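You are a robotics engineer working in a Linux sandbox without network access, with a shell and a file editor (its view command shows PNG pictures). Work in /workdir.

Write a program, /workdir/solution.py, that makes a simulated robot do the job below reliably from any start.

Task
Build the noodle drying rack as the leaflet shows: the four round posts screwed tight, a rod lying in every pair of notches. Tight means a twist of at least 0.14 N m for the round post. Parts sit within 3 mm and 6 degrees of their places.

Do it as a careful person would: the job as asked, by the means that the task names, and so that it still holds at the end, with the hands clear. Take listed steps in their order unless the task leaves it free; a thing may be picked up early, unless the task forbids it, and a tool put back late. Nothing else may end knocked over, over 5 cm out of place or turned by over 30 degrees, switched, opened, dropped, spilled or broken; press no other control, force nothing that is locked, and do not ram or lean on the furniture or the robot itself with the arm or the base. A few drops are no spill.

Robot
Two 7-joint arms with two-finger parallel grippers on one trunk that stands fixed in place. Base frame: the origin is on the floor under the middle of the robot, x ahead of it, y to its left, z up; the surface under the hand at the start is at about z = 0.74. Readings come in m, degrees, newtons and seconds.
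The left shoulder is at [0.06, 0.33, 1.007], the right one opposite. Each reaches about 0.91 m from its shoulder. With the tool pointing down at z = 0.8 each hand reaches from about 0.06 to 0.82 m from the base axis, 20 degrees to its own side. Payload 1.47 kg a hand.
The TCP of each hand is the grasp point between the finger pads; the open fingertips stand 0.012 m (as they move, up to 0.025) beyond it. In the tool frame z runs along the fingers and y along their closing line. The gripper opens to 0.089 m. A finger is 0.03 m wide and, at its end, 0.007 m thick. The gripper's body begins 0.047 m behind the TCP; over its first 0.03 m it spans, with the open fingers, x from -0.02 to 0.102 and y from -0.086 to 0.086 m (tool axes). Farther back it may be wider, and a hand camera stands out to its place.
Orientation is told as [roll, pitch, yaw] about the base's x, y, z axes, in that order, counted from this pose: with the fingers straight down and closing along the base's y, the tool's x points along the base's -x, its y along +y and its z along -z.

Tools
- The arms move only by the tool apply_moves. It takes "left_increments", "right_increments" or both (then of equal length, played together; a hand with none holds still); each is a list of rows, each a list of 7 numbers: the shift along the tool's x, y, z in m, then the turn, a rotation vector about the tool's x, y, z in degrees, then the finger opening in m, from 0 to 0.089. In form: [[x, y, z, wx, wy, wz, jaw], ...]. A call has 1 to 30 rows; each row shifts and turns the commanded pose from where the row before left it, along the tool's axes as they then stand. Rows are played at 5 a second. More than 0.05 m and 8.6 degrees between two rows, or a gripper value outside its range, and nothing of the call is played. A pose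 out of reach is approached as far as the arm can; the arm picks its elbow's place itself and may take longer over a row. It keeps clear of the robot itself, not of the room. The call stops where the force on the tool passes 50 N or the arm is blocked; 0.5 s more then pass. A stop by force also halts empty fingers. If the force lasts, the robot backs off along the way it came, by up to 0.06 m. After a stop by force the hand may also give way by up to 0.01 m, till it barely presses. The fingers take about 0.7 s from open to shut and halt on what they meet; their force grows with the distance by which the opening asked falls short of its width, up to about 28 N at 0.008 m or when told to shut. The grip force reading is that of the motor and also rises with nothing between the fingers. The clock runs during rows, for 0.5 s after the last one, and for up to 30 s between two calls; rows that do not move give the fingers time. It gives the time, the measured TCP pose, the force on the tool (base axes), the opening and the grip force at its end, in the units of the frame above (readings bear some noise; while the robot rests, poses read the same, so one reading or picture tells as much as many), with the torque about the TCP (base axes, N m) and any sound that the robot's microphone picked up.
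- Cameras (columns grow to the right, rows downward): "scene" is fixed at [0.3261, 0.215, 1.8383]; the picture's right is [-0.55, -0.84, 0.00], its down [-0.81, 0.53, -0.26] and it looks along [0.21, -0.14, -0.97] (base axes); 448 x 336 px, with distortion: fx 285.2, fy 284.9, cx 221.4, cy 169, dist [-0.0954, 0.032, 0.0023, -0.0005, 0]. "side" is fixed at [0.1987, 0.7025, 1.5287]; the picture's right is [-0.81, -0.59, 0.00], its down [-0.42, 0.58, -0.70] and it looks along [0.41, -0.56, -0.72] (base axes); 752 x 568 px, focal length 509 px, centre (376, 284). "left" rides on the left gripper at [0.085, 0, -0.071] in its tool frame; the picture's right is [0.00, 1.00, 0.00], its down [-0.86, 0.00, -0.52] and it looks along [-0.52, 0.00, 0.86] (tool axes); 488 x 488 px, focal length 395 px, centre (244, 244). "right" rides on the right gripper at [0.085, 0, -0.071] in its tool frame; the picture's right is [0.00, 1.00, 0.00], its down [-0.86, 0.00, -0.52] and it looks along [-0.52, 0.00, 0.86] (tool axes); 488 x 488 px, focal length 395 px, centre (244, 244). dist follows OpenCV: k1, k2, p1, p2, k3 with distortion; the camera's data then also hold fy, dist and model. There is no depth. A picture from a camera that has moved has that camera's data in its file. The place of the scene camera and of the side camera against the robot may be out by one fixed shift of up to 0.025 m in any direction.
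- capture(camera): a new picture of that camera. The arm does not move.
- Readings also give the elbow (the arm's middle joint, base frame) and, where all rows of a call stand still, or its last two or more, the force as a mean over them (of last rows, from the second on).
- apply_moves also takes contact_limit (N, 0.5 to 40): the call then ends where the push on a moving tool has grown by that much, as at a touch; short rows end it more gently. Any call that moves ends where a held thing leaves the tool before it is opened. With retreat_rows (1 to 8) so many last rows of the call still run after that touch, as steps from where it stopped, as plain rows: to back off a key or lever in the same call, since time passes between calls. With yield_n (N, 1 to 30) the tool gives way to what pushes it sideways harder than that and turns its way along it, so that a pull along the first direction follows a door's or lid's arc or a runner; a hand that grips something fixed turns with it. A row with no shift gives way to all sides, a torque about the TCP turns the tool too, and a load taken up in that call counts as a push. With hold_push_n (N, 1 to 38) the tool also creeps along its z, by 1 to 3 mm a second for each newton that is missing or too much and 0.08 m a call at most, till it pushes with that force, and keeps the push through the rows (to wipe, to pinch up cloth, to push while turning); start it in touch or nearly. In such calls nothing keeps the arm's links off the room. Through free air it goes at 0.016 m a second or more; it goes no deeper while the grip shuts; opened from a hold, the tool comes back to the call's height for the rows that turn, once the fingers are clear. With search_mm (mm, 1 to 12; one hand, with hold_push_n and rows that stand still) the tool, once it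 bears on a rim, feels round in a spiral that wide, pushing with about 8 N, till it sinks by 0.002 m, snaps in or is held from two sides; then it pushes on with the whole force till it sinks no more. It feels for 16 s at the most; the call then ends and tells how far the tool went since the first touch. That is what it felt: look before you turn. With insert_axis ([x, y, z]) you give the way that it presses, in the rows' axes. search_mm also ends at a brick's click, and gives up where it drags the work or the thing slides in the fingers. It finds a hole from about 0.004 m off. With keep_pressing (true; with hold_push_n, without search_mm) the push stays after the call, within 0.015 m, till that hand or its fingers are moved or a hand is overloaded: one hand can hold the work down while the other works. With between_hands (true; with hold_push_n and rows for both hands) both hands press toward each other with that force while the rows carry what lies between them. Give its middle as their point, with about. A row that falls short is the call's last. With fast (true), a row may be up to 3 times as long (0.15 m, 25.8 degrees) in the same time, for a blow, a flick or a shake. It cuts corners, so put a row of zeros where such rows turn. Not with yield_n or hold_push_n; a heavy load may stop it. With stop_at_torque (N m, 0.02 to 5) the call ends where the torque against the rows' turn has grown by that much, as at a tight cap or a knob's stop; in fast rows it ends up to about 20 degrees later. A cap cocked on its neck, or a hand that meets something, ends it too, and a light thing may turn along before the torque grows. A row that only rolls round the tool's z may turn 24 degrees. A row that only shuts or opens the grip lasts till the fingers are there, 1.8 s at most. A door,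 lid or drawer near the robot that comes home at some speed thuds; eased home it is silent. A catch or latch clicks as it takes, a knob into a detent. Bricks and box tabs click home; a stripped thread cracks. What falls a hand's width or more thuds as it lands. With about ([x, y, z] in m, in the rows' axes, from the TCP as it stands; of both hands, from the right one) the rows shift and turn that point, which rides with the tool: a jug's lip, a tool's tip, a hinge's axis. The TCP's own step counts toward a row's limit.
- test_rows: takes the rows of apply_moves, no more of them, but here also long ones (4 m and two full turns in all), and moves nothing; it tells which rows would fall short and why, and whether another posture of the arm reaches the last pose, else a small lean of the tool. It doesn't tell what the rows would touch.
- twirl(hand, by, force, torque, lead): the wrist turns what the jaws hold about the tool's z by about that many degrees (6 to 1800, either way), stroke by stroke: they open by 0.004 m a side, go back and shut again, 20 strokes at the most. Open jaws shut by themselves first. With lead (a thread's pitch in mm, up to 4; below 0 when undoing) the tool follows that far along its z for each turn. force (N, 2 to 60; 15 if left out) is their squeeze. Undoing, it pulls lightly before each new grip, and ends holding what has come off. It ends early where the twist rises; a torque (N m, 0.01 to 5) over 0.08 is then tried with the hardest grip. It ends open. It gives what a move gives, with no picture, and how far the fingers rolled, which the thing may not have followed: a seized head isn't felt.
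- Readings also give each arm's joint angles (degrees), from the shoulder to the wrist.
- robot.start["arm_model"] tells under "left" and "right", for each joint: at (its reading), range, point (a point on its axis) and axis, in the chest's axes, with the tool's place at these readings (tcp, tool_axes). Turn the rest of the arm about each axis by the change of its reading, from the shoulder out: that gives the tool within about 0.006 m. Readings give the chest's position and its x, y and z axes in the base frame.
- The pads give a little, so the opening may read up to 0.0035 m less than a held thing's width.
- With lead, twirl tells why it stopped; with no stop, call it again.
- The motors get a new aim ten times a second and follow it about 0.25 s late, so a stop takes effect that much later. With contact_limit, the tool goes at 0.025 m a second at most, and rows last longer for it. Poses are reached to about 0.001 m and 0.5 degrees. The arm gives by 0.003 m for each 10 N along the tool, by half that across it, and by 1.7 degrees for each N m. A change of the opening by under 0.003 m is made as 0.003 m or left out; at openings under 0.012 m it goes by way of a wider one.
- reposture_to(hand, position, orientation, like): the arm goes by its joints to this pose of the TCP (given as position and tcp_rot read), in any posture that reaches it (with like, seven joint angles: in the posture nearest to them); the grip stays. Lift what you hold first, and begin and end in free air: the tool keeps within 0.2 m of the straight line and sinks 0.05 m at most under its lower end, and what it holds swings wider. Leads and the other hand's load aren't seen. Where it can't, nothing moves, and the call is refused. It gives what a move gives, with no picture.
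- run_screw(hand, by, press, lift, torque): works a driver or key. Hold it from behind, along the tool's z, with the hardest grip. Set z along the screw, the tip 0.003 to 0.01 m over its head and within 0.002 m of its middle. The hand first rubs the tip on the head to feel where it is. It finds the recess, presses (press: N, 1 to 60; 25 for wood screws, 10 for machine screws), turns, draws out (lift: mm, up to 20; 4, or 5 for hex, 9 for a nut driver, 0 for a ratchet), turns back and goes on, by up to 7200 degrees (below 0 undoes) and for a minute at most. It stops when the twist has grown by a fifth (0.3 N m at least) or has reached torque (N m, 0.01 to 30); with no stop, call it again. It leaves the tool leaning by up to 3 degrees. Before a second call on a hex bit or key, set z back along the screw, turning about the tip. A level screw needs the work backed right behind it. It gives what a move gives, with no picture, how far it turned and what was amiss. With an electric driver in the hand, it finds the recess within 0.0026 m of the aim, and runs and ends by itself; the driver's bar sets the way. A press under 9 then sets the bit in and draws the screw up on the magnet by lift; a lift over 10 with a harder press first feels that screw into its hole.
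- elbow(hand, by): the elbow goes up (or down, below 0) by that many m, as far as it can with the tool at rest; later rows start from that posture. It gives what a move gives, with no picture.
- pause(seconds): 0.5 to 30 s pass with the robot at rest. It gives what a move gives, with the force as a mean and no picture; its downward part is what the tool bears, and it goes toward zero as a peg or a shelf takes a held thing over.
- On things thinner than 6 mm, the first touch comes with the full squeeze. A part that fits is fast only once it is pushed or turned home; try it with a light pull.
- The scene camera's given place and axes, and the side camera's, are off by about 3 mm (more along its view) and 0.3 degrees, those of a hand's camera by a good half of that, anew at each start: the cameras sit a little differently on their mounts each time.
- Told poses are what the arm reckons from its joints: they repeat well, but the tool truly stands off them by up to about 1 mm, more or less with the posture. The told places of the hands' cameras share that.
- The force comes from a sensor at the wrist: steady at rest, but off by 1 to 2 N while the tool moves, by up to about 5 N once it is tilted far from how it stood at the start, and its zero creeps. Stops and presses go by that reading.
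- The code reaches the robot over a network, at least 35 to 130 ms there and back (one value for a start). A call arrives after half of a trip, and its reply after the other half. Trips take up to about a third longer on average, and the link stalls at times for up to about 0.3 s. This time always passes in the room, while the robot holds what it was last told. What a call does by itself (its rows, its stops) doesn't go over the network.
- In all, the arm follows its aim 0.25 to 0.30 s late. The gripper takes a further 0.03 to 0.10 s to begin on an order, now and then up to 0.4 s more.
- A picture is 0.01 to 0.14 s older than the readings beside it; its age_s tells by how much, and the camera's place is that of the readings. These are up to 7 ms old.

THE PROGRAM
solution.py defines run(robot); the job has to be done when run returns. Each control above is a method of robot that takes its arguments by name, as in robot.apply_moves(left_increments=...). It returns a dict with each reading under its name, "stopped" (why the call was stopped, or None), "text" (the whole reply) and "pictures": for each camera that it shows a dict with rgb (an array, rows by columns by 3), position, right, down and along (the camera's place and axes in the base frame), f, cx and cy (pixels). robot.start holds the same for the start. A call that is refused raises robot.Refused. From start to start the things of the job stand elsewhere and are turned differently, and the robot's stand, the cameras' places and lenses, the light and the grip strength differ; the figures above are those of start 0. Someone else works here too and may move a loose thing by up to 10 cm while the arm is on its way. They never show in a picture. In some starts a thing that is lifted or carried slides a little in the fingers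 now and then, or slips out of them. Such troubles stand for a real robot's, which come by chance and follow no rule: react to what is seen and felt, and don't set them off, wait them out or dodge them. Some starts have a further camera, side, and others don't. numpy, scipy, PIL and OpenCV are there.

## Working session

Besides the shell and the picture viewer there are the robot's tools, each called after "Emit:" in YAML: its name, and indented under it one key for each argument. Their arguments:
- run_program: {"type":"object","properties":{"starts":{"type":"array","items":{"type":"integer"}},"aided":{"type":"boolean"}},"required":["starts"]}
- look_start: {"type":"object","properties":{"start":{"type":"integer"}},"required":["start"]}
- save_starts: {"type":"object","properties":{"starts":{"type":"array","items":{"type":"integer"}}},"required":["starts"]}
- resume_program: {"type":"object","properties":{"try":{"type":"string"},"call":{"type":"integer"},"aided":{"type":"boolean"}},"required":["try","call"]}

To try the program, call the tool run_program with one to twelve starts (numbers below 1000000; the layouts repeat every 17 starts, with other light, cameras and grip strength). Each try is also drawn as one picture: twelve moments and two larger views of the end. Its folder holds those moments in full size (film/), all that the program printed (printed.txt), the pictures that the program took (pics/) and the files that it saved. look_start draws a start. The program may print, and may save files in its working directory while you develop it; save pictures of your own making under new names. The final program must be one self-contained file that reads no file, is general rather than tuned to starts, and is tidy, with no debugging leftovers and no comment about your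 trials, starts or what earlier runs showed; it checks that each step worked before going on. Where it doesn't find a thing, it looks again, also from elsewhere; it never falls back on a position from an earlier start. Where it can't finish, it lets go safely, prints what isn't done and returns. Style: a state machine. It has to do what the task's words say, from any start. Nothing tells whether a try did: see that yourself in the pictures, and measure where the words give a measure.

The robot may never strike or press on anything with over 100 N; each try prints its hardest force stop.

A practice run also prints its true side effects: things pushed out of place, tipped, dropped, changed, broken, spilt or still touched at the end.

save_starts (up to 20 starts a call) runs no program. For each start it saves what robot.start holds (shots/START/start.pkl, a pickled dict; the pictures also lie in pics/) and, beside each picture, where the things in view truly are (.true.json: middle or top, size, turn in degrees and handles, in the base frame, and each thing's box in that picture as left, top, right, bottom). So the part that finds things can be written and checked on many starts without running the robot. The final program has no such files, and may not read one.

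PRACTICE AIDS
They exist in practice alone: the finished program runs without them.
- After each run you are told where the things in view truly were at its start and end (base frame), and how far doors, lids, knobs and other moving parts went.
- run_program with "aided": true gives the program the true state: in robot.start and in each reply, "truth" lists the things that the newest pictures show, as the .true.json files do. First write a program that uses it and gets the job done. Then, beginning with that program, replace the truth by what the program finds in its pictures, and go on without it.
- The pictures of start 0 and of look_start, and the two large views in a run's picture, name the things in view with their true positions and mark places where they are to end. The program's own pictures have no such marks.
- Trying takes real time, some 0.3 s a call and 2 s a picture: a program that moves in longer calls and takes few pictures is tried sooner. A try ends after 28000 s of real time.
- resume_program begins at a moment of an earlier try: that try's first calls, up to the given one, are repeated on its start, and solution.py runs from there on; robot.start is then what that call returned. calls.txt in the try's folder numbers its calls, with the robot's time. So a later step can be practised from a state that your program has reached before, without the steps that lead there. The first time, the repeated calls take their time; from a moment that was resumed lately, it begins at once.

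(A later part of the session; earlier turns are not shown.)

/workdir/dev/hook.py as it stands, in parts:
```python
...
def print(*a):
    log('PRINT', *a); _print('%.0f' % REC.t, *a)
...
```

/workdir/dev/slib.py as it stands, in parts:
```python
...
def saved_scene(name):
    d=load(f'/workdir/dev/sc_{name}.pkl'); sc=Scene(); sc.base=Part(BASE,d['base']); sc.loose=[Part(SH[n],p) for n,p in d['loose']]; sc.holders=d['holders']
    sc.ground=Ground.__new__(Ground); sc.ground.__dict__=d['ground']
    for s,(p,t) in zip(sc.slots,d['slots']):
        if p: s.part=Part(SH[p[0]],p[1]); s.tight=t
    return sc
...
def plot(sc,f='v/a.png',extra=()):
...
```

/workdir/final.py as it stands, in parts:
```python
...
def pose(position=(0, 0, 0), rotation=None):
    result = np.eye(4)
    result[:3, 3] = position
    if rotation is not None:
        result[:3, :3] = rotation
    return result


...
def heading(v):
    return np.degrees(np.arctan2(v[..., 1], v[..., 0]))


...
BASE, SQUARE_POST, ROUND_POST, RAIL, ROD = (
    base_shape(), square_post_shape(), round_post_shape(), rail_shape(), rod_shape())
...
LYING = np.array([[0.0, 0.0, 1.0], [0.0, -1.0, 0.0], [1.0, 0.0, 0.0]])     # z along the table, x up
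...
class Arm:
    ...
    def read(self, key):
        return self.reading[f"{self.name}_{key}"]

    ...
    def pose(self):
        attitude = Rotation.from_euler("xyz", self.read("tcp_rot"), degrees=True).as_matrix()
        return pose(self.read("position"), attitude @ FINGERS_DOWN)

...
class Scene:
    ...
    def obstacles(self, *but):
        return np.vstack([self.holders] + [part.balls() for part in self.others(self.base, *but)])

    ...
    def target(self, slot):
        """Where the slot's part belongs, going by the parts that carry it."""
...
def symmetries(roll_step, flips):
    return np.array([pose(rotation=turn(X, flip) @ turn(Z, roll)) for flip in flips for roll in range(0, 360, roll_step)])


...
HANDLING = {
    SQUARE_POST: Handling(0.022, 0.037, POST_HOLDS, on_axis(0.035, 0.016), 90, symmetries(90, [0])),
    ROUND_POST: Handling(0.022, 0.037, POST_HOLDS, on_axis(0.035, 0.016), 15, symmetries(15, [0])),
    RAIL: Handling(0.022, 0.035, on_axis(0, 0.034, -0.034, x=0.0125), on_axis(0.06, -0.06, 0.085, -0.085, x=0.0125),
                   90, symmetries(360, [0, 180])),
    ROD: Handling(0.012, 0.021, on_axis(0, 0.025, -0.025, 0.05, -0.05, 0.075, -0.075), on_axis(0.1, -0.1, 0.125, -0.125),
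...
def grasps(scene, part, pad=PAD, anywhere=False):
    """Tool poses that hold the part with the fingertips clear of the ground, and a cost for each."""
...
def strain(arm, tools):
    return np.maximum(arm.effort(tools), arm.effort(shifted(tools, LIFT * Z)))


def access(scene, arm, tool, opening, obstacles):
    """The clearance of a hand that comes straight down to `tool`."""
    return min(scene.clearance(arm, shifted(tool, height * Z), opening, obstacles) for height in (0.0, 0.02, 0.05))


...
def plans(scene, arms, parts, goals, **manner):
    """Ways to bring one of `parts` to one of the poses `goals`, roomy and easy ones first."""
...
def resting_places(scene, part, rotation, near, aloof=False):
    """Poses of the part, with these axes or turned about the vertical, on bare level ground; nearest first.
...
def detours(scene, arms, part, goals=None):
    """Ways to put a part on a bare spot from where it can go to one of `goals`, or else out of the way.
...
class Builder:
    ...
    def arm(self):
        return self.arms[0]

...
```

```bash
cd /workdir && cat src/d_arm.py; cat dev/slib.py; cat dev/r1.py; cat dev/drop.py; cat build.sh; ls runs 2>/dev/null | tail; ls
```

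```text
# ---------------------------------------------------------------- the arms

SHOULDERS = {"left": np.array([0.06, 0.33, 1.007]), "right": np.array([0.06, -0.33, 1.007])}
CAMERA = np.array([0.085, 0.0, -0.071])
JAW_OPEN = 0.089
MAX_ROWS = 30
TOUCH = 4.0             # newtons
MAX_STRETCH = 0.638
MAX_WRIST_TURN = 125.0
WRIST, FOREARM_RADIUS = 0.247, 0.08        # the wrist lies this far behind the tool point


class Halted(Exception):
    """A move that should have gone through free air did not get there."""


class OutOfReach(Halted):
    """The arm's joints did not let it get there."""


class Arm:
    """One arm with its camera: moves along straight lines and keeps its latest readings."""

    def __init__(self, robot, name):
        self.robot, self.name = robot, name
        self.reading = robot.start
        self.jaw = min(self.read("width"), JAW_OPEN)
        self.side = 1 if name == "left" else -1
        self.shoulder = SHOULDERS[name]
        self.mount, self.balance = np.eye(4), np.ones(3)
        self.load = None        # the part in the fingers, with its pose in the tool frame
        self.aim = self.pose    # the commanded pose, from which the rows count

    def read(self, key):
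        return self.reading[f"{self.name}_{key}"]

    @property
    def pose(self):
        attitude = Rotation.from_euler("xyz", self.read("tcp_rot"), degrees=True).as_matrix()
        return pose(self.read("position"), attitude @ FINGERS_DOWN)

    def twist(self, centre):
        """The torque on the tool about the vertical through `centre`, as the sensor reads it."""
        return self.read("ft_torque")[2] + np.cross(self.pose[:3, 3] - centre, self.read("ft_force"))[2]

    def bearing(self, point):
        return heading(np.asarray(point) - self.shoulder)

    @staticmethod
    def wrist(tool):
        return tool[..., :3, 3] - WRIST * tool[..., :3, 2]

    def stretch(self, tool):
        """Distance from the shoulder to the wrist's joint when the tool stands at `tool`."""
        reach = self.wrist(tool) - self.shoulder
        ahead = np.sum(reach * tool[..., :3, 2], -1)
        return np.hypot(ahead, length(reach - ahead[..., None] * tool[..., :3, 2]) - 0.076)

    def wrist_turn(self, tool):
        """Roughly how far the last joint is from the middle of its range."""
        return wrapped(yaw_of(tool) - self.bearing(self.wrist(tool)) - 180.0)

    def forearm_gap(self, tool, balls):
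        """The smallest gap between the forearm, with the elbow on the low side, and any of the balls."""
        wrist = self.wrist(tool)
        back = self.shoulder + 0.6 * (MAX_STRETCH - self.stretch(tool)) * Z - wrist
        share = np.clip((balls[:, :3] - wrist) @ back / (back @ back), 0.0, 1.0)
        return np.min(length(wrist + share[:, None] * back - balls[:, :3]) - balls[:, 3], initial=1.0) - FOREARM_RADIUS

    def relaxed_joints(self):
        """Roughly the joint angles that give the present pose with the elbow straight up."""
        joints = np.array(self.read("joint angles"))
        joints[::2] = self.side * np.array([-self.bearing(self.wrist(self.pose)), 0.0, 0.0, self.wrist_turn(self.pose)])
        return joints

    @property
    def winding(self):
        """How far the shoulder's joints have drifted from the relaxed posture."""
        return np.abs(self.relaxed_joints() - self.read("joint angles"))[:3].max()

    def unwind(self):
        with contextlib.suppress(self.robot.Refused):
            self.reading = self.robot.reposture_to(hand=self.name, position=self.read("position"),
                                                   orientation=self.read("tcp_rot"), like=self.relaxed_joints().tolist())
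            self.aim = self.pose

    def effort(self, tool):
        """How awkward a tool pose is; infinite where the arm cannot take it."""
        stretch, wrist, lean = self.stretch(tool), np.abs(self.wrist_turn(tool)), length(lean_of(tool))
        cost = (np.maximum(stretch - 0.59, 0.0) / 0.03) ** 2 + (wrist / 90.0) ** 2 + (lean / 22.0) ** 2 + lean / 40.0
        return np.where((stretch < MAX_STRETCH) & (wrist < MAX_WRIST_TURN) & (lean < 62.0), cost, np.inf)

    def within_reach(self, tool):
        """The pose, drawn toward the shoulder as far as it takes to reach it."""
        for _ in range(60):
            if self.stretch(tool) < MAX_STRETCH:
                break
            tool = shifted(tool, -0.004 * toward(self.bearing(tool[:3, 3])))
        return tool

    def overhead(self, camera):
        """The tool pose that puts the camera at this point, looking nearly straight down."""
        outward = self.bearing(camera) / 2
        rotation = hand_rotation(180.0 + outward, 28.0 * toward(outward))
        return self.within_reach(pose(camera - rotation @ CAMERA, rotation))

    def path(self, goals, step, sweep):
        """Poses from here through `goals`; the hand turns the way its last joint allows."""
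        poses, start = [], self.aim
        wound = self.side * self.read("joint angles")[6]
        wound += wrapped(self.wrist_turn(start) - wound)
        for goal in goals:
            yaw, lean, shift = yaw_of(start), lean_of(start), goal[:3, 3] - start[:3, 3]
            spin, swing = wrapped(yaw_of(goal) - yaw), lean_of(goal) - lean
            if abs(spin) > 10.0 or length(shift) > 0.1:
                spin += 360.0 * round((self.wrist_turn(goal) - wound - spin) / 360.0)
            count = int(np.ceil(max(length(shift) / step, (abs(spin) + length(swing)) / sweep, 1.0)))
            poses += [pose(start[:3, 3] + share * shift, hand_rotation(yaw + share * spin, lean + share * swing))
                      for share in np.arange(1, count + 1) / count]
            start, wound = goal, wound + spin + wrapped(self.wrist_turn(goal) - wound - spin)
        return poses

    def rows(self, poses):
        """Increments through `poses`, rounded as the robot rounds them, and the pose that they lead to."""
        rows, aim = [], self.aim
        for goal in poses:
            change = inverse(aim) @ goal
            shift, spin = np.round(change[:3, 3], 4), np.round(rotation_vector(change[:3, :3]), 1)
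            rows.append([*shift.tolist(), *spin.tolist(), round(float(self.jaw), 4)])
            aim = aim @ pose(shift, turn(spin))
        return rows, aim

    def can_follow(self, goals):
        rows, _ = self.rows(self.path(goals, 0.5, 60.0))
        reply = self.robot.test_rows(**{f"{self.name}_increments": rows[:MAX_ROWS]})
        return f"{self.name} hand would fall short" not in reply

    def play(self, poses, **options):
        """Goes through `poses`, a row each; returns why it was stopped, or None."""
        for batch in np.array_split(poses, int(np.ceil(len(poses) / MAX_ROWS))):
            rows, aim = self.rows(batch)
            self.reading = self.robot.apply_moves(**{f"{self.name}_increments": rows}, **options)
            error = inverse(aim) @ self.pose
            on_course = length(error[:3, 3]) < 0.003
            cut_short = self.reading["stopped"] or f"{self.name} hand out of reach" in self.reading["text"]
            if cut_short or "hold_push_n" in options or not (on_course or options):
                trust = 1.0
            else:       # the readings scatter about the commanded pose, so they only slowly correct it
                trust = on_course * min(0.25 + 2.0 * length((aim - self.aim)[:3, 3]), 0.8)
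            self.aim = aim @ pose(trust * error[:3, 3], turn(rotation_vector(error[:3, :3]), trust))
            if self.reading["stopped"]:
                return self.reading["stopped"]
            if cut_short and (self.distance_to(poses[-1]) > 0.004 or length(rotation_vector(error[:3, :3])) > 3.0):
                raise OutOfReach("the arm fell short")
        return None

    def distance_to(self, tool):
        return length((tool - self.pose)[:3, 3])

    def follow(self, poses):
        """Goes through `poses` in free air."""
        stopped = self.play(poses)
        if not stopped and 0.004 < self.distance_to(poses[-1]) < 0.03:
            stopped = self.play(self.path(poses[-1:], 0.015, 5.0))
        if stopped or self.distance_to(poses[-1]) > 0.008:
            raise Halted(stopped or "the arm lags behind")

    def move(self, *goals, step=0.02):
        self.follow(self.path(goals, step, 7.5))

    def rise(self, by):
        with contextlib.suppress(OutOfReach):
            self.follow([self.within_reach(tool) for tool in self.path([shifted(self.aim, by * Z)], 0.012, 7.5)])

    def feel_through(self, *goals, force=TOUCH, step=0.004):
        """Goes slowly through `goals` or up to the first touch; tells whether it was stopped."""
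        return bool(self.play(self.path(goals, step, 2.0), contact_limit=force))

    def set_jaw(self, opening):
        self.jaw = opening
        self.play([self.aim])

    def snapshot(self):
        """A picture, and the things at the hand that stand in its way."""
        in_hand = [fingers(self.pose, self.read("width"))]
        if self.load:
            in_hand.append(Part(self.load.shape, self.pose @ self.load.pose))
        return self.robot.capture(camera=self.name)["pictures"][self.name], in_hand

    def view(self, snapshot=None):
        return View(*(snapshot or self.snapshot()), self.name, self.mount, self.balance)

exec(open('/workdir/dev/vlib.py').read())
SH={s.name:s for s in (BASE,SQUARE_POST,ROUND_POST,RAIL,ROD)}
class FakeRobot: start={'left_width':0.089,'right_width':0.089,'left_tcp_rot':[0,0,0],'right_tcp_rot':[0,0,0],'left_position':[.4,.1,1.1],'right_position':[.4,-.1,1.1]}
arms=[Arm(FakeRobot,'right'),Arm(FakeRobot,'left')]
def saved_scene(name):
    d=load(f'/workdir/dev/sc_{name}.pkl'); sc=Scene(); sc.base=Part(BASE,d['base']); sc.loose=[Part(SH[n],p) for n,p in d['loose']]; sc.holders=d['holders']
    sc.ground=Ground.__new__(Ground); sc.ground.__dict__=d['ground']
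    for s,(p,t) in zip(sc.slots,d['slots']):
        if p: s.part=Part(SH[p[0]],p[1]); s.tight=t
    return sc
def scene_of(s):
    b,L,h,g=load('/workdir/dev/scenes.pkl')[s]; sc=Scene(); sc.base=Part(BASE,b); sc.loose=[Part(SH[n],p) for n,p in L]; sc.holders=h
    sc.ground=Ground.__new__(Ground); sc.ground.__dict__=g; return sc
def plot(sc,f='v/a.png',extra=()):
    S=4; h=sc.ground.heights
    im=np.dstack([np.where(h>0.75,60,np.where(h>0.741,150,200))]*3).astype(np.uint8); im=cv2.resize(im,None,fx=2,fy=2,interpolation=cv2.INTER_NEAREST)
    px=lambda p:(int((p[1]+0.76)/0.001),int((p[0]-0.24)/0.001))
    cv2.polylines(im,[np.array([px(carried(sc.base.pose,(x*.15,y*.11,0))) for x,y in ((1,1),(1,-1),(-1,-1),(-1,1))])],True,(0,0,0))
    cv2.line(im,px((sc.ground.edge,-1)),px((sc.ground.edge,1)),(255,0,0))
    for b in sc.holders: cv2.circle(im,px(b),int(b[3]*1000),(255,255,0),1)
    for p in sc.others(sc.base)+list(extra):
        for b in p.balls(): cv2.circle(im,px(b),int(b[3]*1000),(0,0,255) if p in sc.loose else (0,160,0) if p in extra else (0,90,160),1)
    if os.path.exists(f): os.remove(f)
    cv2.imwrite(f,im[::-1,::-1])
def stock_case(name):
    d=load(f'/workdir/dev/ts_{name}.pkl'); sc=Scene(); sc.base=Part(BASE,d['base']); sc.loose=[Part(SH[n],p) for n,p in d['loose']]; sc.holders=d['holders']
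    if d['ground']: sc.ground=Ground.__new__(Ground); sc.ground.__dict__=d['ground']
    for s,(p,t) in zip(sc.slots,d['slots']):
        if p: s.part=Part(SH[p[0]],p[1]); s.tight=t
    return sc,[View({**p,'rgb':cv2.imdecode(p['rgb'],1)},[fingers(t,w)],c,m,b) for p,t,w,c,m,b in d['views']]
"""r1.py run upto -> pickles the builder's scene at that call into /tmp/scene_<run>.pkl"""
import sys; sys.path.insert(0,'/workdir/dev')
import replay,pickle,numpy as np
run,upto=sys.argv[1],int(sys.argv[2])
m,robot=replay.load('/workdir/runs/'+run,upto=upto)
m.run(robot,dump=False)
sc=m.BUILDER.scene
P=lambda p:(p.shape.name,p.pose) if p else None
pickle.dump(dict(base=sc.base.pose,loose=[P(p) for p in sc.loose],slots=[(P(s.part),s.tight) for s in sc.slots],holders=sc.holders,ground=sc.ground.__dict__,
  arms={a.name:(a.mount,a.balance,a.aim,{k:v for k,v in a.reading.items() if k!='pictures'}) for a in m.BUILDER.arms}),open(f'/workdir/dev/sc_{run}_{upto}.pkl','wb'))

# ==== DEV: deliberate drops, to practise the recovery
MAX_SURVEYS, MAX_HALTS = 40, 40
RNG = np.random.default_rng(int(abs(time.time()) * 1000) % 100000)
DROP = {'armed': False, 'n': 0, 'p': 0.3}
_carry = Builder.carry
def carry(self):
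    DROP['armed'] = self.slot.attempts == 1 and RNG.random() < {2: 0.15, 3: 0.3, 4: 0.3, 5: 0.4, 6: 0.6, 7: 0.6}[self.slot.step] and DROP['n'] < 10
    try:
        return _carry(self)
    finally:
        DROP['armed'] = False
Builder.carry = carry
_follow = Arm.follow
def follow(self, poses):
    if DROP['armed'] and self.load and len(poses) > 3:
        DROP['armed'] = False; DROP['n'] += 1
        k = int(RNG.integers(len(poses) // 4, len(poses) - 1)) + 1
        if k > 1: self.play(poses[:k - 1])
        self.jaw = self.read('width') + 0.005
        self.play(poses[k - 1:k + 3])
        print('DROP', self.load.shape.name, 'at', self.pose[:3, 3], 'edge %.3f' % BUILDER.scene.ground.edge)
        self.set_jaw(0.0)
        raise Halted('dropped on purpose')
    return _follow(self, poses)
Arm.follow = follow
_shift_base = Builder.shift_base
def shift_base(self):
    sc = self.scene
    for shape in STOCK:
        for _ in range(max(sc.missing(shape), 0)):
            print('LOST', shape.name); STOCK[shape] -= 1
            gone = [[s for s in sc.slots if s.shape is shape and not s.part][-1]]
            for s in sc.slots:
                if any(g in s.supports for g in gone): gone.append(s)
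            sc.slots = [s for s in sc.slots if s not in gone]
    return _shift_base(self)
Builder.shift_base = shift_base
#!/bin/bash
cd /workdir
cat src/a_head.py src/b_parts.py src/c_vision.py src/c2_search.py src/d_arm.py src/e_scene.py src/f_plan.py src/g_states.py > final.py
if [ "$1" = final ]; then cp final.py solution.py; else cat final.py dev/hook.py "$@" > solution.py; fi
python3 -m py_compile solution.py && (python3 -m pyflakes final.py 2>/dev/null; wc -l final.py)
022_start127
022_start129
022_start130
023_start0
023_start10
023_start4
023_start7
024_start12
024_start3
024_start8
__pycache__
build.sh
dev
final.py
mont.py
pics
runs
shots
solution.py
src
start0
summ.py
summ.txt
v
```

```bash
cd /workdir && (time python3 dev/r1.py 024_start3 811 >/dev/null 2>&1) 2>&1 | grep real & cd /workdir && (time python3 dev/r1.py 024_start12 818 > /dev/null 2>&1) 2>&1 | grep real; wait; ls dev/sc_024*; cat dev/lg; dev/lg 024_start3 700 830 170 | grep -v "^ *[0-9]* *[0-9.]* *apply\|capture" | tail -50; nproc
```

```text
real	0m41.634s
real	0m55.092s
dev/sc_024_start12_818.pkl
dev/sc_024_start3_811.pkl
#!/bin/bash
# lg folder from_call to_call [width]
awk -v a=$2 -v b=$3 '$1+0>=a && $1+0<=b' runs/$1/log.txt | grep -v "    capture" | sed -e 's/ on the base//' -e 's/stopped in row \([0-9]*\) (.* hand): the force on.*/TOUCH \1/' -e 's/stopped in row \([0-9]*\) (.* hand): the torque.*/TORQUE \1/' -e "s/{'contact_limit': \([0-9.]*\)}/cl\1/" -e "s/{'stop_at_torque': \([0-9.]*\)}/st/" -e "s/, 'insert_axis[^}]*}/}/" -e 's/, / /g' -e 's/   */ /g' | cut -c1-${4:-170}
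 780 1492.9 r 1 p [0.4955 0.1065 0.9721] [-0.3 0.0 -39.1] F [0.0 -0.4 0.9] T [0.06 0.02 -0.01] w 0.0216 j [ 28 25 -88] 
 781 1498.3 r 24 p [0.4963 0.1059 0.9714] [0.1 0.0 129.0] F [-0.2 -0.6 0.8] T [0.06 -0.01 0.0] w 0.0216 j [48 -5 95] st 
 782 1499.3 r 1 p [0.4963 0.1059 0.9715] [0.1 0.0 129.0] F [-0.2 -0.4 0.8] T [0.06 -0.02 -0.01] w 0.0364 j [48 -5 95] 
 783 1504.8 r 25 p [0.496 0.1068 0.9728] [0.4 0.1 -39.2] F [-0.2 -0.6 0.4] T [0.08 -0.01 -0.01] w 0.0364 j [ 28 24 -89] 
 784 1506.6 r 1 p [0.4957 0.1065 0.9731] [0.2 -0.1 -39.2] F [-0.3 -0.1 3.0] T [-0.03 0.01 -0.01] w 0.0216 j [ 28 24 -89] 
 785 1511.9 r 24 p [0.4958 0.1063 0.9724] [0.0 0.1 128.5] F [0.0 -1.2 3.6] T [0.04 0.02 0.01] w 0.0216 j [49 -6 95] st 
 786 1512.9 r 1 p [0.4958 0.1062 0.9713] [0.0 0.1 129.0] F [0.1 -0.5 0.9] T [0.07 0.03 -0.01] w 0.0364 j [49 -6 94] 
 787 1518.5 r 25 p [0.496 0.1068 0.9719] [0.1 -0.1 -38.8] F [0.7 -0.4 1.4] T [0.06 0.12 -0.02] w 0.0364 j [ 27 26 -88] 
 788 1520.0 r 1 p [0.4955 0.1061 0.9716] [0.2 0.0 -39.1] F [-0.2 -0.1 0.8] T [0.02 0.0 -0.01] w 0.0221 j [ 27 26 -88] 
 789 1525.4 r 24 p [0.496 0.1062 0.9713] [0.2 0.0 128.9] F [-0.2 -0.7 0.8] T [0.04 0.0 0.0] w 0.0221 j [48 -4 95] st 
 790 1526.4 r 1 p [0.496 0.1062 0.9714] [0.2 0.0 129.0] F [-0.2 -0.4 0.8] T [0.05 -0.02 -0.01] w 0.0367 j [48 -4 95] 
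 791 1532.1 r 25 p [0.4957 0.1064 0.9728] [0.3 -0.1 -39.4] F [-0.5 -0.5 0.9] T [0.07 -0.05 -0.01] w 0.0367 j [ 27 25 -88] 
 792 1533.8 r 1 p [0.4958 0.1065 0.9718] [0.3 -0.1 -39.2] F [0.1 -0.1 0.7] T [0.0 0.02 -0.01] w 0.0213 j [ 27 25 -88] 
 793 1537.5 r 24 p [0.4956 0.1062 0.9714] [0.1 -0.1 -146.1] F [0.2 -0.4 0.6] T [0.09 0.05 -0.12] w 0.0213 j [39 8 14] st TORQUE 14
 794 1538.5 r 1 p [0.4956 0.1062 0.9715] [0.1 -0.1 -146.1] F [0.3 -0.5 0.7] T [0.08 0.06 -0.01] w 0.0372 j [39 8 14] 
 794 1538.5 FINAL_TWIST right step 5 round post at [0.125 0.085 0.111]
 795 1539.2 r 1 p [0.4956 0.1062 0.9715] [0.2 -0.1 -143.0] F [-0.1 -0.2 0.9] T [0.04 -0.01 -0.01] w 0.0372 j [39 9 11] 
 796 1540.6 r 4 p [0.4956 0.1062 0.9715] [0.2 -0.1 -143.1] F [0.0 -0.2 0.9] T [0.03 0.01 -0.01] w 0.0372 j [39 9 11] 
 797 1541.6 r 1 p [0.4956 0.1062 0.9715] [0.2 -0.1 -143.0] F [-0.1 -0.3 0.9] T [0.05 0.0 0.02] w 0.0213 j [39 9 11] 
 798 1543.8 r 4 p [0.4957 0.1062 0.9716] [0.1 -0.1 -146.1] F [0.2 -0.1 0.8] T [0.01 0.03 0.05] w 0.0213 j [39 8 14] 
 799 1545.1 r 4 p [0.4961 0.1061 0.972] [0.1 -0.2 -148.9] F [0.8 -0.1 -1.2] T [0.06 0.0 0.11] w 0.0213 j [39 8 16] 
 800 1546.5 r 4 p [0.4965 0.1066 0.9724] [-0.1 0.0 -152.0] F [0.2 -0.8 0.1] T [0.08 -0.01 0.15] w 0.0213 j [40 8 19] 
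 801 1547.9 r 4 p [0.4962 0.1065 0.9724] [0.0 0.1 -154.7] F [0.5 -0.5 0.4] T [0.03 -0.05 0.15] w 0.0213 j [40 7 22] 
 802 1549.3 r 4 p [0.4957 0.1064 0.9723] [0.1 0.2 -158.1] F [2.4 -0.6 0.6] T [0.06 -0.03 0.18] w 0.0213 j [40 7 25] 
 803 1550.7 r 4 p [0.4957 0.1065 0.9723] [0.1 0.2 -160.7] F [0.1 -0.5 0.8] T [0.04 0.0 0.19] w 0.0213 j [41 6 28] 
 804 1552.8 r 4 p [0.4959 0.1065 0.9721] [0.0 -0.1 -164.1] F [0.7 -0.4 0.7] T [0.04 -0.16 0.17] w 0.0216 j [41 6 31] 
 805 1554.2 r 4 p [0.4952 0.1066 0.9717] [0.1 0.0 -166.8] F [-0.4 -0.6 0.6] T [0.03 -0.05 0.27] w 0.0216 j [41 5 34] 
 806 1555.2 r 1 p [0.4952 0.1066 0.9718] [0.1 0.0 -167.3] F [-0.1 -0.3 1.0] T [0.06 -0.01 -0.01] w 0.0372 j [41 5 34] 
 807 1556.6 r 4 p [0.4952 0.1066 0.9717] [0.1 0.0 -167.3] F [-0.2 -0.5 1.0] T [0.08 -0.02 -0.01] w 0.0372 j [41 5 34] 
 807 1556.6 twist 0.280
 808 1557.8 r 3 p [0.4952 0.1066 0.9717] [0.1 0.0 -167.3] F [-0.2 -0.4 1.0] T [0.06 -0.02 -0.01] w 0.0372 j [41 5 34] 
 809 1559.2 r 4 p [0.4955 0.1061 1.0017] [0.1 0.0 -167.3] F [-0.3 -0.3 0.5] T [0.04 -0.04 -0.01] w 0.0372 j [41 5 34] 
 810 1560.7 r 4 p [0.4954 0.1058 1.0468] [0.1 0.0 -167.3] F [0.0 -0.1 0.6] T [0.02 0.01 -0.02] w 0.0372 j [42 6 34] 
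 810 1560.7 CHECK right step 5 round post at [0.125 0.085 0.111]
 811 1560.7 fit round post 1 views 1 score 0.82 89 at [0.4961 0.1046 0.94 ] d [-0.2 2.2 0.1] [-0.3 -0.1 -0. ]
 811 1560.7 CHOOSE right step 5 round post at [0.125 0.085 0.111]
 811 1560.7 PRINT step 5 round post at [-0.125 0.085 0.111]: no way to get a part there
 811 1560.7 SURVEY right step 5 round post at [-0.125 0.085 0.111]
 812 1568.8 r 15 p [0.4486 -0.4067 1.0851] [-0.5 27.8 174.4] F [0.0 -0.3 1.0] T [0.03 0.1 0.01] w 0.0888 j [ 18 -24 10] 
 813 1570.9 reposture right [0.4484 -0.4066 1.0853] [-0.5 27.8 174.4] [-10.9 -37.5 -1.7 140.7 3.5 49.3 -8.5] 
 815 1573.5 r 6 p [0.6573 -0.4098 1.0884] [-0.1 27.8 176.1] F [0.0 -0.4 0.6] T [0.04 0.06 0.01] w 0.0888 j [-9 0 -6] 
 817 1576.2 r 6 p [0.6579 -0.2148 1.087] [0.2 28.0 -174.7] F [0.1 -0.7 0.8] T [0.08 0.1 0.04] w 0.0888 j [ 3 10 10] 
 819 1578.8 r 6 p [0.4489 -0.2175 1.0859] [0.2 27.9 -171.8] F [0.1 -0.4 0.6] T [0.04 0.08 0.02] w 0.0888 j [7 9 6] 
 821 1580.7 r 6 p [0.4503 -0.0241 1.0881] [0.2 28.0 -161.9] F [0.0 -0.3 0.9] T [0.0 0.06 -0.01] w 0.0888 j [10 28 22] 
 822 1582.0 reposture right [0.4506 -0.0241 1.0884] [0.3 28.1 -161.8] [34.5 -16.0 6.7 123.2 -12.4 47.3 29.7] 
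 824 1583.8 r 6 p [0.6588 -0.0202 1.0885] [-0.3 27.9 -166.9] F [-0.5 0.4 1.8] T [-0.06 0.03 -0.04] w 0.0888 j [28 2 21] 
 826 1587.7 r 16 p [0.3605 -0.4709 1.11] [-5.4 14.1 159.6] F [1.0 -0.4 0.5] T [0.04 0.15 0.0] w 0.0888 j [ 4 -22 7] 
 827 1589.1 reposture right [0.3614 -0.4708 1.1109] [-5.1 14.2 159.6] [-26.7 -39.1 -2.3 131.2 5.9 74.6 -9.8] 
 828 1591.1 l 3 p [0.4492 0.5008 1.0875] [0.2 27.8 -168.5] F [-1.3 1.7 0.3] T [-0.19 -0.13 -0.15] w 0.0888 j [-22 -4 -18] 
 830 1593.7 l 6 p [0.6576 0.5033 1.0887] [0.1 28.2 -171.9] F [-1.4 1.9 0.2] T [-0.21 -0.15 -0.16] w 0.0888 j [-18 0 -12] 
2
```

```bash
cd /workdir && cat > dev/w1.py <<'E'
import sys,time
exec(open('/workdir/dev/slib.py').read())
sc=saved_scene(sys.argv[1]); plot(sc)
part=[p for p in sc.loose if p.shape is ROUND_POST][0]
print(part.pose.round(3), sc.base.pose.round(3))
slot=[s for s in sc.slots if not s.part][0]; print(slot, sc.target(slot)[:3,3])
goals=sc.target(slot)@HANDLING[slot.shape].symmetries
tools,costs=grasps(sc,part,anywhere=True)
for a in arms:
    st=strain(a,tools); ok=np.isfinite(st)
    acc=[access(sc,a,t,0.037,sc.obstacles(part)) for t in tools[ok]]
    print(a.name,len(tools),ok.sum(),(np.array(acc)>0.003).sum())
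t=time.time(); print('carry',len(list(itertools.islice(plans(sc,arms,[part],goals),25))),time.time()-t)
t=time.time(); D=list(itertools.islice(detours(sc,arms,part,goals),25)); print('detours',len(D),time.time()-t)
t=time.time(); D=list(itertools.islice(detours(sc,arms,part),25)); print('aloof',len(D),time.time()-t)
places = resting_places(sc, part, LYING, (part.middle + sc.base.middle) / 2)
print(len(places))
for place in places[:420:7]:
    start, part.pose = part.pose, place
    useful = next(plans(sc, arms, [part], goals), None)
    part.pose=start
    variants = HANDLING[part.shape].symmetries[::3]
    print(place[:3,3].round(3), round(heading(place[:3,2])), useful and useful.arm.name, len(list(itertools.islice(plans(sc, arms, [part], place @ variants, anywhere=True), 2))))
E
./build.sh >/dev/null; python3 dev/w1.py 024_start3_811
```

```text
[[ 1.     0.    -0.004  0.641]
 [ 0.     1.     0.008 -0.361]
 [ 0.004 -0.008  1.     0.749]
 [ 0.     0.     0.     1.   ]] [[ 0.015 -1.     0.     0.579]
 [ 1.     0.015  0.    -0.021]
 [ 0.     0.     1.     0.766]
 [ 0.     0.     0.     1.   ]]
step 2, square post at [-0.125, 0.085, 0.0] on the base [ 0.4921 -0.1448  0.766 ]
right 1544 988 190
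left 1544 0 0
carry 25 0.1332097053527832
detours 0 19.30116581916809
aloof 25 2.3051741123199463
4329
[ 0.6   -0.112  0.777] 90 right 0
[ 0.6   -0.136  0.777] 90 right 0
[ 0.576 -0.112  0.777] 120 right 0
[ 0.576 -0.088  0.777] 60 left 0
[ 0.552 -0.088  0.777] 60 left 0
[ 0.624 -0.064  0.777] 120 right 0
[ 0.528 -0.088  0.777] 30 None 0
[ 0.552 -0.064  0.777] 90 left 0
[ 0.528 -0.064  0.777] 30 left 0
[ 0.624 -0.04   0.777] 150 right 0
[ 0.552 -0.04   0.777] 60 None 0
[ 0.528 -0.04   0.777] 30 left 0
[ 0.552 -0.256  0.759] 180 right 0
[ 0.528 -0.088  0.777] 0 None 0
[ 0.624 -0.088  0.777] 180 right 0
[ 0.528 -0.016  0.777] -60 right 0
[ 0.504 -0.064  0.777] 0 right 0
[ 0.528 -0.064  0.777] 0 None 0
[0.648 0.008 0.777] 150 right 0
[ 0.624 -0.016  0.777] 120 right 0
[ 0.744 -0.16   0.751] 60 None 0
[0.528 0.008 0.777] -30 right 0
[0.6   0.032 0.777] -90 right 0
[0.648 0.032 0.777] 180 right 0
[0.648 0.032 0.777] -150 right 0
[ 0.504 -0.04   0.777] 30 left 0
[ 0.72  -0.16   0.751] 30 None 0
[ 0.648 -0.136  0.777] 150 right 0
[ 0.648 -0.136  0.777] 180 right 0
[0.624 0.056 0.777] -90 right 0
[ 0.624 -0.16   0.777] 90 right 0
[0.552 0.056 0.777] -90 right 0
[ 0.744 -0.136  0.751] -60 None 0
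[0.528 0.056 0.777] -60 right 0
[ 0.408 -0.016  0.751] -90 right 0
[ 0.744 -0.112  0.751] 30 None 0
[ 0.456 -0.256  0.759] 0 None 0
[ 0.552 -0.04   0.777] -30 None 0
[0.576 0.08  0.777] -90 right 0
[ 0.744 -0.16   0.751] -30 None 0
[ 0.768 -0.208  0.751] -30 None 0
[ 0.6   -0.064  0.777] 150 right 0
[ 0.504 -0.016  0.777] 60 left 0
[ 0.768 -0.184  0.751] 30 None 0
[ 0.768 -0.28   0.751] 60 None 0
[ 0.6   -0.04   0.777] -150 right 0
[0.624 0.008 0.777] 180 right 0
[ 0.768 -0.304  0.751] 60 None 0
[0.624 0.032 0.777] 150 right 0
[ 0.768 -0.16   0.751] 0 None 0
[ 0.72  -0.112  0.751] -30 None 0
[ 0.6   -0.04   0.777] -120 right 0
[ 0.648 -0.088  0.777] -150 right 0
[ 0.576 -0.28   0.759] 180 None 0
[ 0.504 -0.256  0.759] 0 None 0
[ 0.528 -0.136  0.777] 0 None 0
[0.504 0.032 0.777] -60 right 0
[ 0.6   -0.52   0.751] 180 right 0
[ 0.768 -0.136  0.751] 30 None 0
[ 0.6   -0.016  0.777] 150 right 0
```

View /workdir/v/a.png

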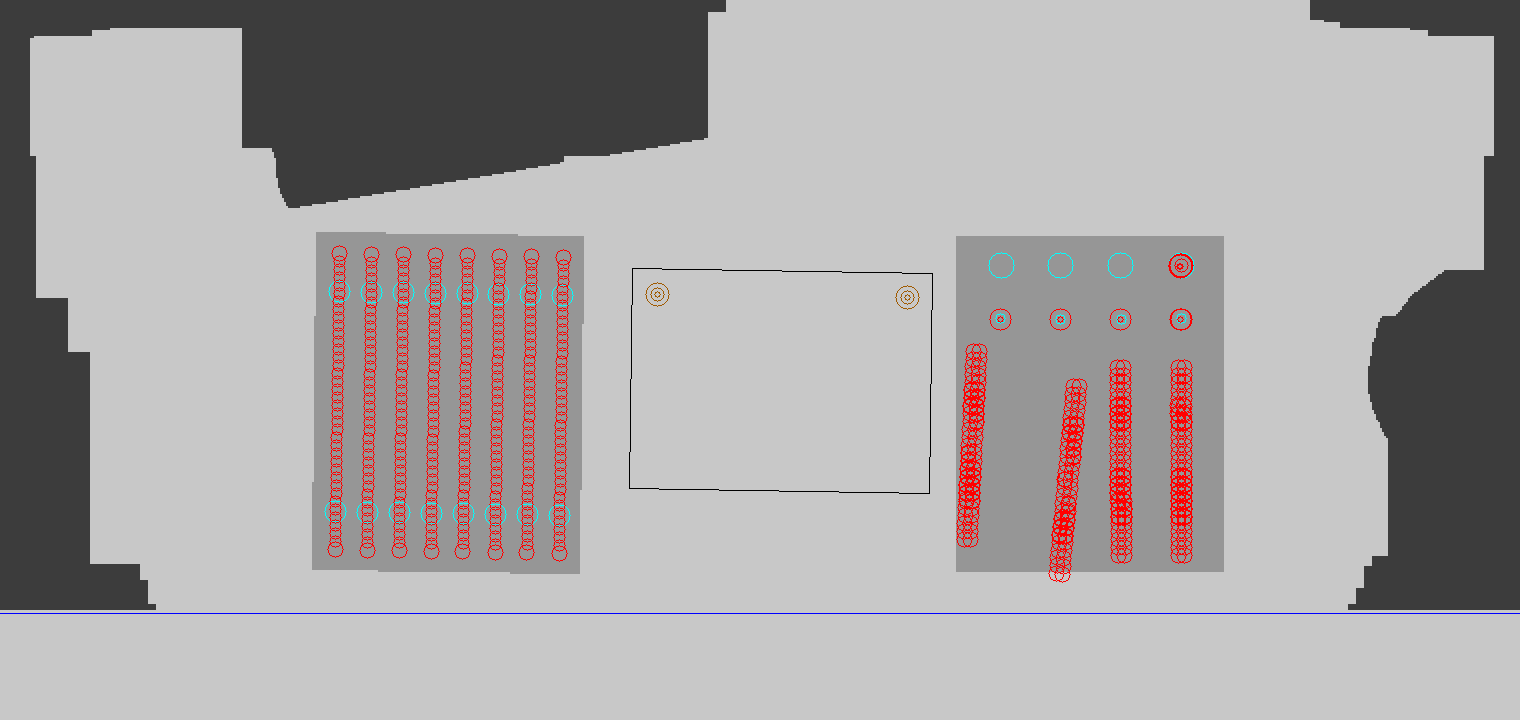

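```bash
cd /workdir && cat dev/r2.py; cat dev/replay.py; ls runs/024_start3 | head -20; ls dev/ts_024*
```

```text
"""r2.py run upto -> pickles every take_stock call (scene before, views) into dev/ts_<run>_<call>.pkl"""
import sys; sys.path.insert(0,'/workdir/dev')
import replay,pickle,numpy as np,io,contextlib,cv2
run,upto=sys.argv[1],int(sys.argv[2])
m,robot=replay.load('/workdir/runs/'+run,upto=upto)
P=lambda p:(p.shape.name,p.pose) if p else None
vi=m.View.__init__
def init(s,picture,in_hand,camera,mount,balance):
    vi(s,picture,in_hand,camera,mount,balance); s.src=({**picture,'rgb':cv2.imencode('.png',picture['rgb'])[1]},in_hand[0].pose,in_hand[0].opening,camera,mount,balance)
m.View.__init__=init
fi=m.fingers
def fingers(tool,opening):
    p=fi(tool,opening); p.opening=opening; return p
m.fingers=fingers
import re
lines=open(f'/workdir/runs/{run}/log.txt').read().split('\n')
drops=[int(l.split()[0]) for l in lines if 'PRINT DROP' in l]
class R:
    def random(s):
        nxt=[d for d in drops if d>robot.i]
        if not nxt: return 1.0
        between=[l for l in lines if l[:4].strip().isdigit() and robot.i<int(l.split()[0])<nxt[0] and re.search(r' (SEAT|SURVEY|CHOOSE|RECOVER) ',l)]
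        return 1.0 if between else 0.0
    def integers(s,lo,hi):
        d=[d for d in drops if d>robot.i][0]
        return sum(len(next(iter(k.values()))) for n,k,r in robot.calls[robot.i:d-1])
if hasattr(m,'RNG'): m.RNG=R()
ts=m.Scene.take_stock
def take(sc,views):
    d=dict(base=sc.base.pose,loose=[P(p) for p in sc.loose],slots=[(P(s.part),s.tight) for s in sc.slots],holders=sc.holders,ground=sc.ground and sc.ground.__dict__,views=[v.src for v in views])
    pickle.dump(d,open(f'/workdir/dev/ts_{run}_{robot.i}.pkl','wb'))
    if robot.i>=upto: raise KeyboardInterrupt
    ts(sc,views)
m.Scene.take_stock=take
with contextlib.redirect_stdout(io.StringIO()): m.run(robot,dump=False)
"""Replays a recorded try offline: replay.load(folder, code) -> module, robot"""
import pickle, cv2, numpy as np, types, sys, os
class Refused(Exception): pass
def unpack(r):
    if isinstance(r, str): return r
    out = dict(r)
    out['pictures'] = {c: {**{k: v for k, v in p.items() if k != 'png'}, 'rgb': cv2.imdecode(p['png'], 1)} for c, p in r['pictures'].items()}
    return out
class Fake:
    Refused = Refused
    def __init__(s, folder, upto=None):
        first, s.calls = pickle.load(open(folder + '/calls.pkl', 'rb'))
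        s.start = unpack(first); s.i = 0; s.upto = upto or len(s.calls)
    def __getattr__(s, name):
        def call(**kw):
            if s.i >= s.upto: raise KeyboardInterrupt
            n, k, r = s.calls[s.i]
            if n != name:
                print('DIVERGED at', s.i, n, name); raise KeyboardInterrupt
            s.i += 1
            if isinstance(r, str): raise Refused(r)
            return unpack(r)
        return call
def module(path):
    m = types.ModuleType('sol'); sys.modules['sol'] = m
    exec(compile(open(path).read(), path, 'exec'), m.__dict__)
    return m
def load(folder, code=None, upto=None):
    return module(code or folder + '/solution.py'), Fake(folder, upto)
calls.pkl
calls.txt
film
film.png
log.txt
pics
printed.txt
solution.pyls: cannot access 'dev/ts_024*': No such file or directory
```

```bash
cd /workdir && (timeout 560 python3 dev/r2.py 024_start3 870 >/dev/null 2>&1 & timeout 560 python3 dev/r2.py 024_start12 990 >/dev/null 2>&1; wait); ls dev/ts_024*; grep -n "PRINT\|SURVEY" runs/024_start3/log.txt | cut -c1-150 | tail -30
```

```text
dev/ts_024_start12_134.pkl
dev/ts_024_start12_217.pkl
dev/ts_024_start12_348.pkl
dev/ts_024_start12_446.pkl
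dev/ts_024_start12_51.pkl
dev/ts_024_start12_590.pkl
dev/ts_024_start12_855.pkl
dev/ts_024_start12_970.pkl
dev/ts_024_start3_174.pkl
dev/ts_024_start3_241.pkl
dev/ts_024_start3_367.pkl
dev/ts_024_start3_473.pkl
dev/ts_024_start3_51.pkl
dev/ts_024_start3_611.pkl
dev/ts_024_start3_848.pkl
7:   5    16.4 SURVEY right 
247: 133   275.5 PRINT DROP rail at [0.5632 0.0272 0.981 ] edge 0.346
249: 134   276.5 PRINT stopped while trying to bring it over its place and look at both: dropped on purpose
252: 135   277.5 PRINT a rail slipped out of the fingers
255: 137   280.2 SURVEY right step 3, rail at [0.125, 0.0, 0.095] on the base
393: 201   385.5 PRINT DROP rail at [ 0.5337 -0.2054  0.9816] edge 0.346
395: 202   386.5 PRINT stopped while trying to bring it over its place and look at both: dropped on purpose
398: 203   387.5 PRINT a rail slipped out of the fingers
401: 205   390.2 SURVEY right step 3, rail at [-0.125, 0.0, 0.095] on the base
616: 326   606.4 PRINT DROP rod at [0.5327 0.0156 1.0141] edge 0.346
618: 327   607.4 PRINT stopped while trying to bring it over its place and look at both: dropped on purpose
621: 328   608.4 PRINT a rod slipped out of the fingers
624: 330   611.2 SURVEY left step 4, rod at [0.0, 0.017, 0.117] on the base
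812: 432   799.2 PRINT DROP round post at [0.6372 0.1107 1.0162] edge 0.346
814: 433   800.2 PRINT stopped while trying to bring it over its place and look at both: dropped on purpose
817: 434   801.1 PRINT a round post slipped out of the fingers
820: 436   803.9 SURVEY right step 5, round post at [0.125, -0.085, 0.111] on the base
1028: 572  1087.0 PRINT DROP round post at [ 0.6453 -0.2046  1.0177] edge 0.346
1030: 573  1088.2 PRINT stopped while trying to bring it over its place and look at both: dropped on purpose
1033: 574  1089.2 PRINT a round post slipped out of the fingers
1036: 576  1092.0 SURVEY right step 5, round post at [-0.125, -0.085, 0.111] on the base
1413: 811  1560.7 PRINT step 5, round post at [-0.125, 0.085, 0.111] on the base: no way to get a part there
1414: 811  1560.7 SURVEY right step 5, round post at [-0.125, 0.085, 0.111] on the base
1569: 886  1685.0 PRINT step 5, round post at [-0.125, 0.085, 0.111] on the base: no way to get a part there
1570: 886  1685.0 SURVEY left step 5, round post at [-0.125, 0.085, 0.111] on the base
1642: 923  1742.4 PRINT step 5, round post at [-0.125, 0.085, 0.111] on the base: no way to get a part there
1643: 923  1742.4 SURVEY right step 5, round post at [-0.125, 0.085, 0.111] on the base
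1719: 958  1815.6 PRINT step 5, round post at [-0.125, 0.085, 0.111] on the base: no way to get a part there
1720: 958  1815.6 SURVEY left step 5, round post at [-0.125, 0.085, 0.111] on the base
1794: 997  1919.4 PRINT not done: step 5, round post at [-0.125, 0.085, 0.111] on the base is missing
```

```bash
cd /workdir && sed -i 's/^sc=saved_scene(sys.argv\[1\]); plot(sc)/sc,views=stock_case(sys.argv[1]); sc.take_stock(views); plot(sc); pickle.dump(dict(base=sc.base.pose,loose=[(p.shape.name,p.pose) for p in sc.loose],slots=[(s.part and (s.part.shape.name,s.part.pose),s.tight) for s in sc.slots],holders=sc.holders,ground=sc.ground.__dict__),open("dev\/sc_"+sys.argv[1]+".pkl","wb"))/' dev/w1.py && sed -i '1a import pickle' dev/w1.py && python3 dev/w1.py 024_start3_848
```

```text
[[-0.007 -0.61   0.792  0.732]
 [ 0.005 -0.792 -0.61   0.123]
 [ 1.     0.     0.008  0.75 ]
 [ 0.     0.     0.     1.   ]] [[ 0.014 -1.     0.     0.579]
 [ 1.     0.014  0.    -0.021]
 [ 0.     0.     1.     0.766]
 [ 0.     0.     0.     1.   ]]
step 5, round post at [-0.125, 0.085, 0.111] on the base [ 0.492  -0.1443  0.877 ]
right 58 0 0
left 58 18 0
carry 0 0.018576860427856445
detours 0 2.3601701259613037
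aloof 0 2.3846373558044434
4242
[0.744 0.08  0.751] -60 None 0
[0.744 0.032 0.751] -60 None 0
[0.624 0.248 0.759] 180 right 0
[ 0.744 -0.136  0.751] 30 None 0
[ 0.408 -0.016  0.751] 90 right 0
[ 0.744 -0.064  0.751] -60 None 0
[ 0.744 -0.04   0.751] -60 None 0
[ 0.744 -0.088  0.751] 90 left 0
[0.744 0.008 0.751] -60 None 0
[0.72  0.152 0.751] -60 None 0
[ 0.72  -0.136  0.751] 0 None 0
[0.72  0.032 0.751] -30 None 0
[ 0.72  -0.112  0.751] -30 None 0
[ 0.6   -0.28   0.759] -150 right 0
[0.72  0.032 0.751] -60 None 0
[ 0.6   -0.256  0.759] -120 right 0
[0.72  0.128 0.751] -90 None 0
[ 0.744 -0.16   0.751] -30 None 0
[ 0.72  -0.04   0.751] 60 None 0
[ 0.48  -0.256  0.759] -60 right 0
[ 0.576 -0.304  0.759] 180 right 0
[ 0.768 -0.136  0.751] -30 None 0
[ 0.768 -0.088  0.751] 90 None 0
[ 0.768 -0.16   0.751] 60 None 0
[0.648 0.248 0.759] 180 right 0
[0.72  0.032 0.751] 60 None 0
[ 0.768 -0.184  0.751] -30 None 0
[0.72  0.056 0.751] 60 None 0
[ 0.768 -0.04   0.751] -60 None 0
[ 0.48  -0.28   0.759] -30 right 0
[0.72  0.032 0.751] -90 None 0
[ 0.6   -0.256  0.759] -150 right 0
[ 0.768 -0.016  0.751] -90 right 0
[0.768 0.008 0.751] -90 None 0
[ 0.72  -0.16   0.751] 90 None 0
[0.768 0.056 0.751] -60 None 0
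[ 0.576 -0.256  0.759] 180 right 0
[ 0.72  -0.088  0.751] 90 None 0
[ 0.768 -0.256  0.751] 30 None 0
[ 0.72  -0.016  0.751] -90 None 0
[ 0.456 -0.304  0.759] -30 right 0
[ 0.456 -0.256  0.759] -90 right 0
[ 0.384 -0.016  0.751] -90 left 0
[ 0.48  -0.328  0.759] 30 None 0
[ 0.384 -0.04   0.751] 90 right 0
[ 0.768 -0.136  0.751] -90 right 0
[ 0.432 -0.304  0.759] 0 right 0
[ 0.384 -0.064  0.751] 90 right 0
[ 0.456 -0.328  0.759] 0 right 0
[ 0.432 -0.04   0.751] -90 None 0
[ 0.768 -0.304  0.751] 0 None 0
[ 0.792 -0.136  0.751] -60 None 0
[ 0.792 -0.112  0.751] -60 None 0
[ 0.768 -0.304  0.751] -30 None 0
[ 0.792 -0.16   0.751] 90 None 0
[ 0.792 -0.088  0.751] -60 None 0
[0.432 0.08  0.751] -120 right 0
[ 0.528 -0.28   0.759] -150 right 0
[ 0.792 -0.184  0.751] 90 None 0
[0.648 0.272 0.759] -150 None 0
```

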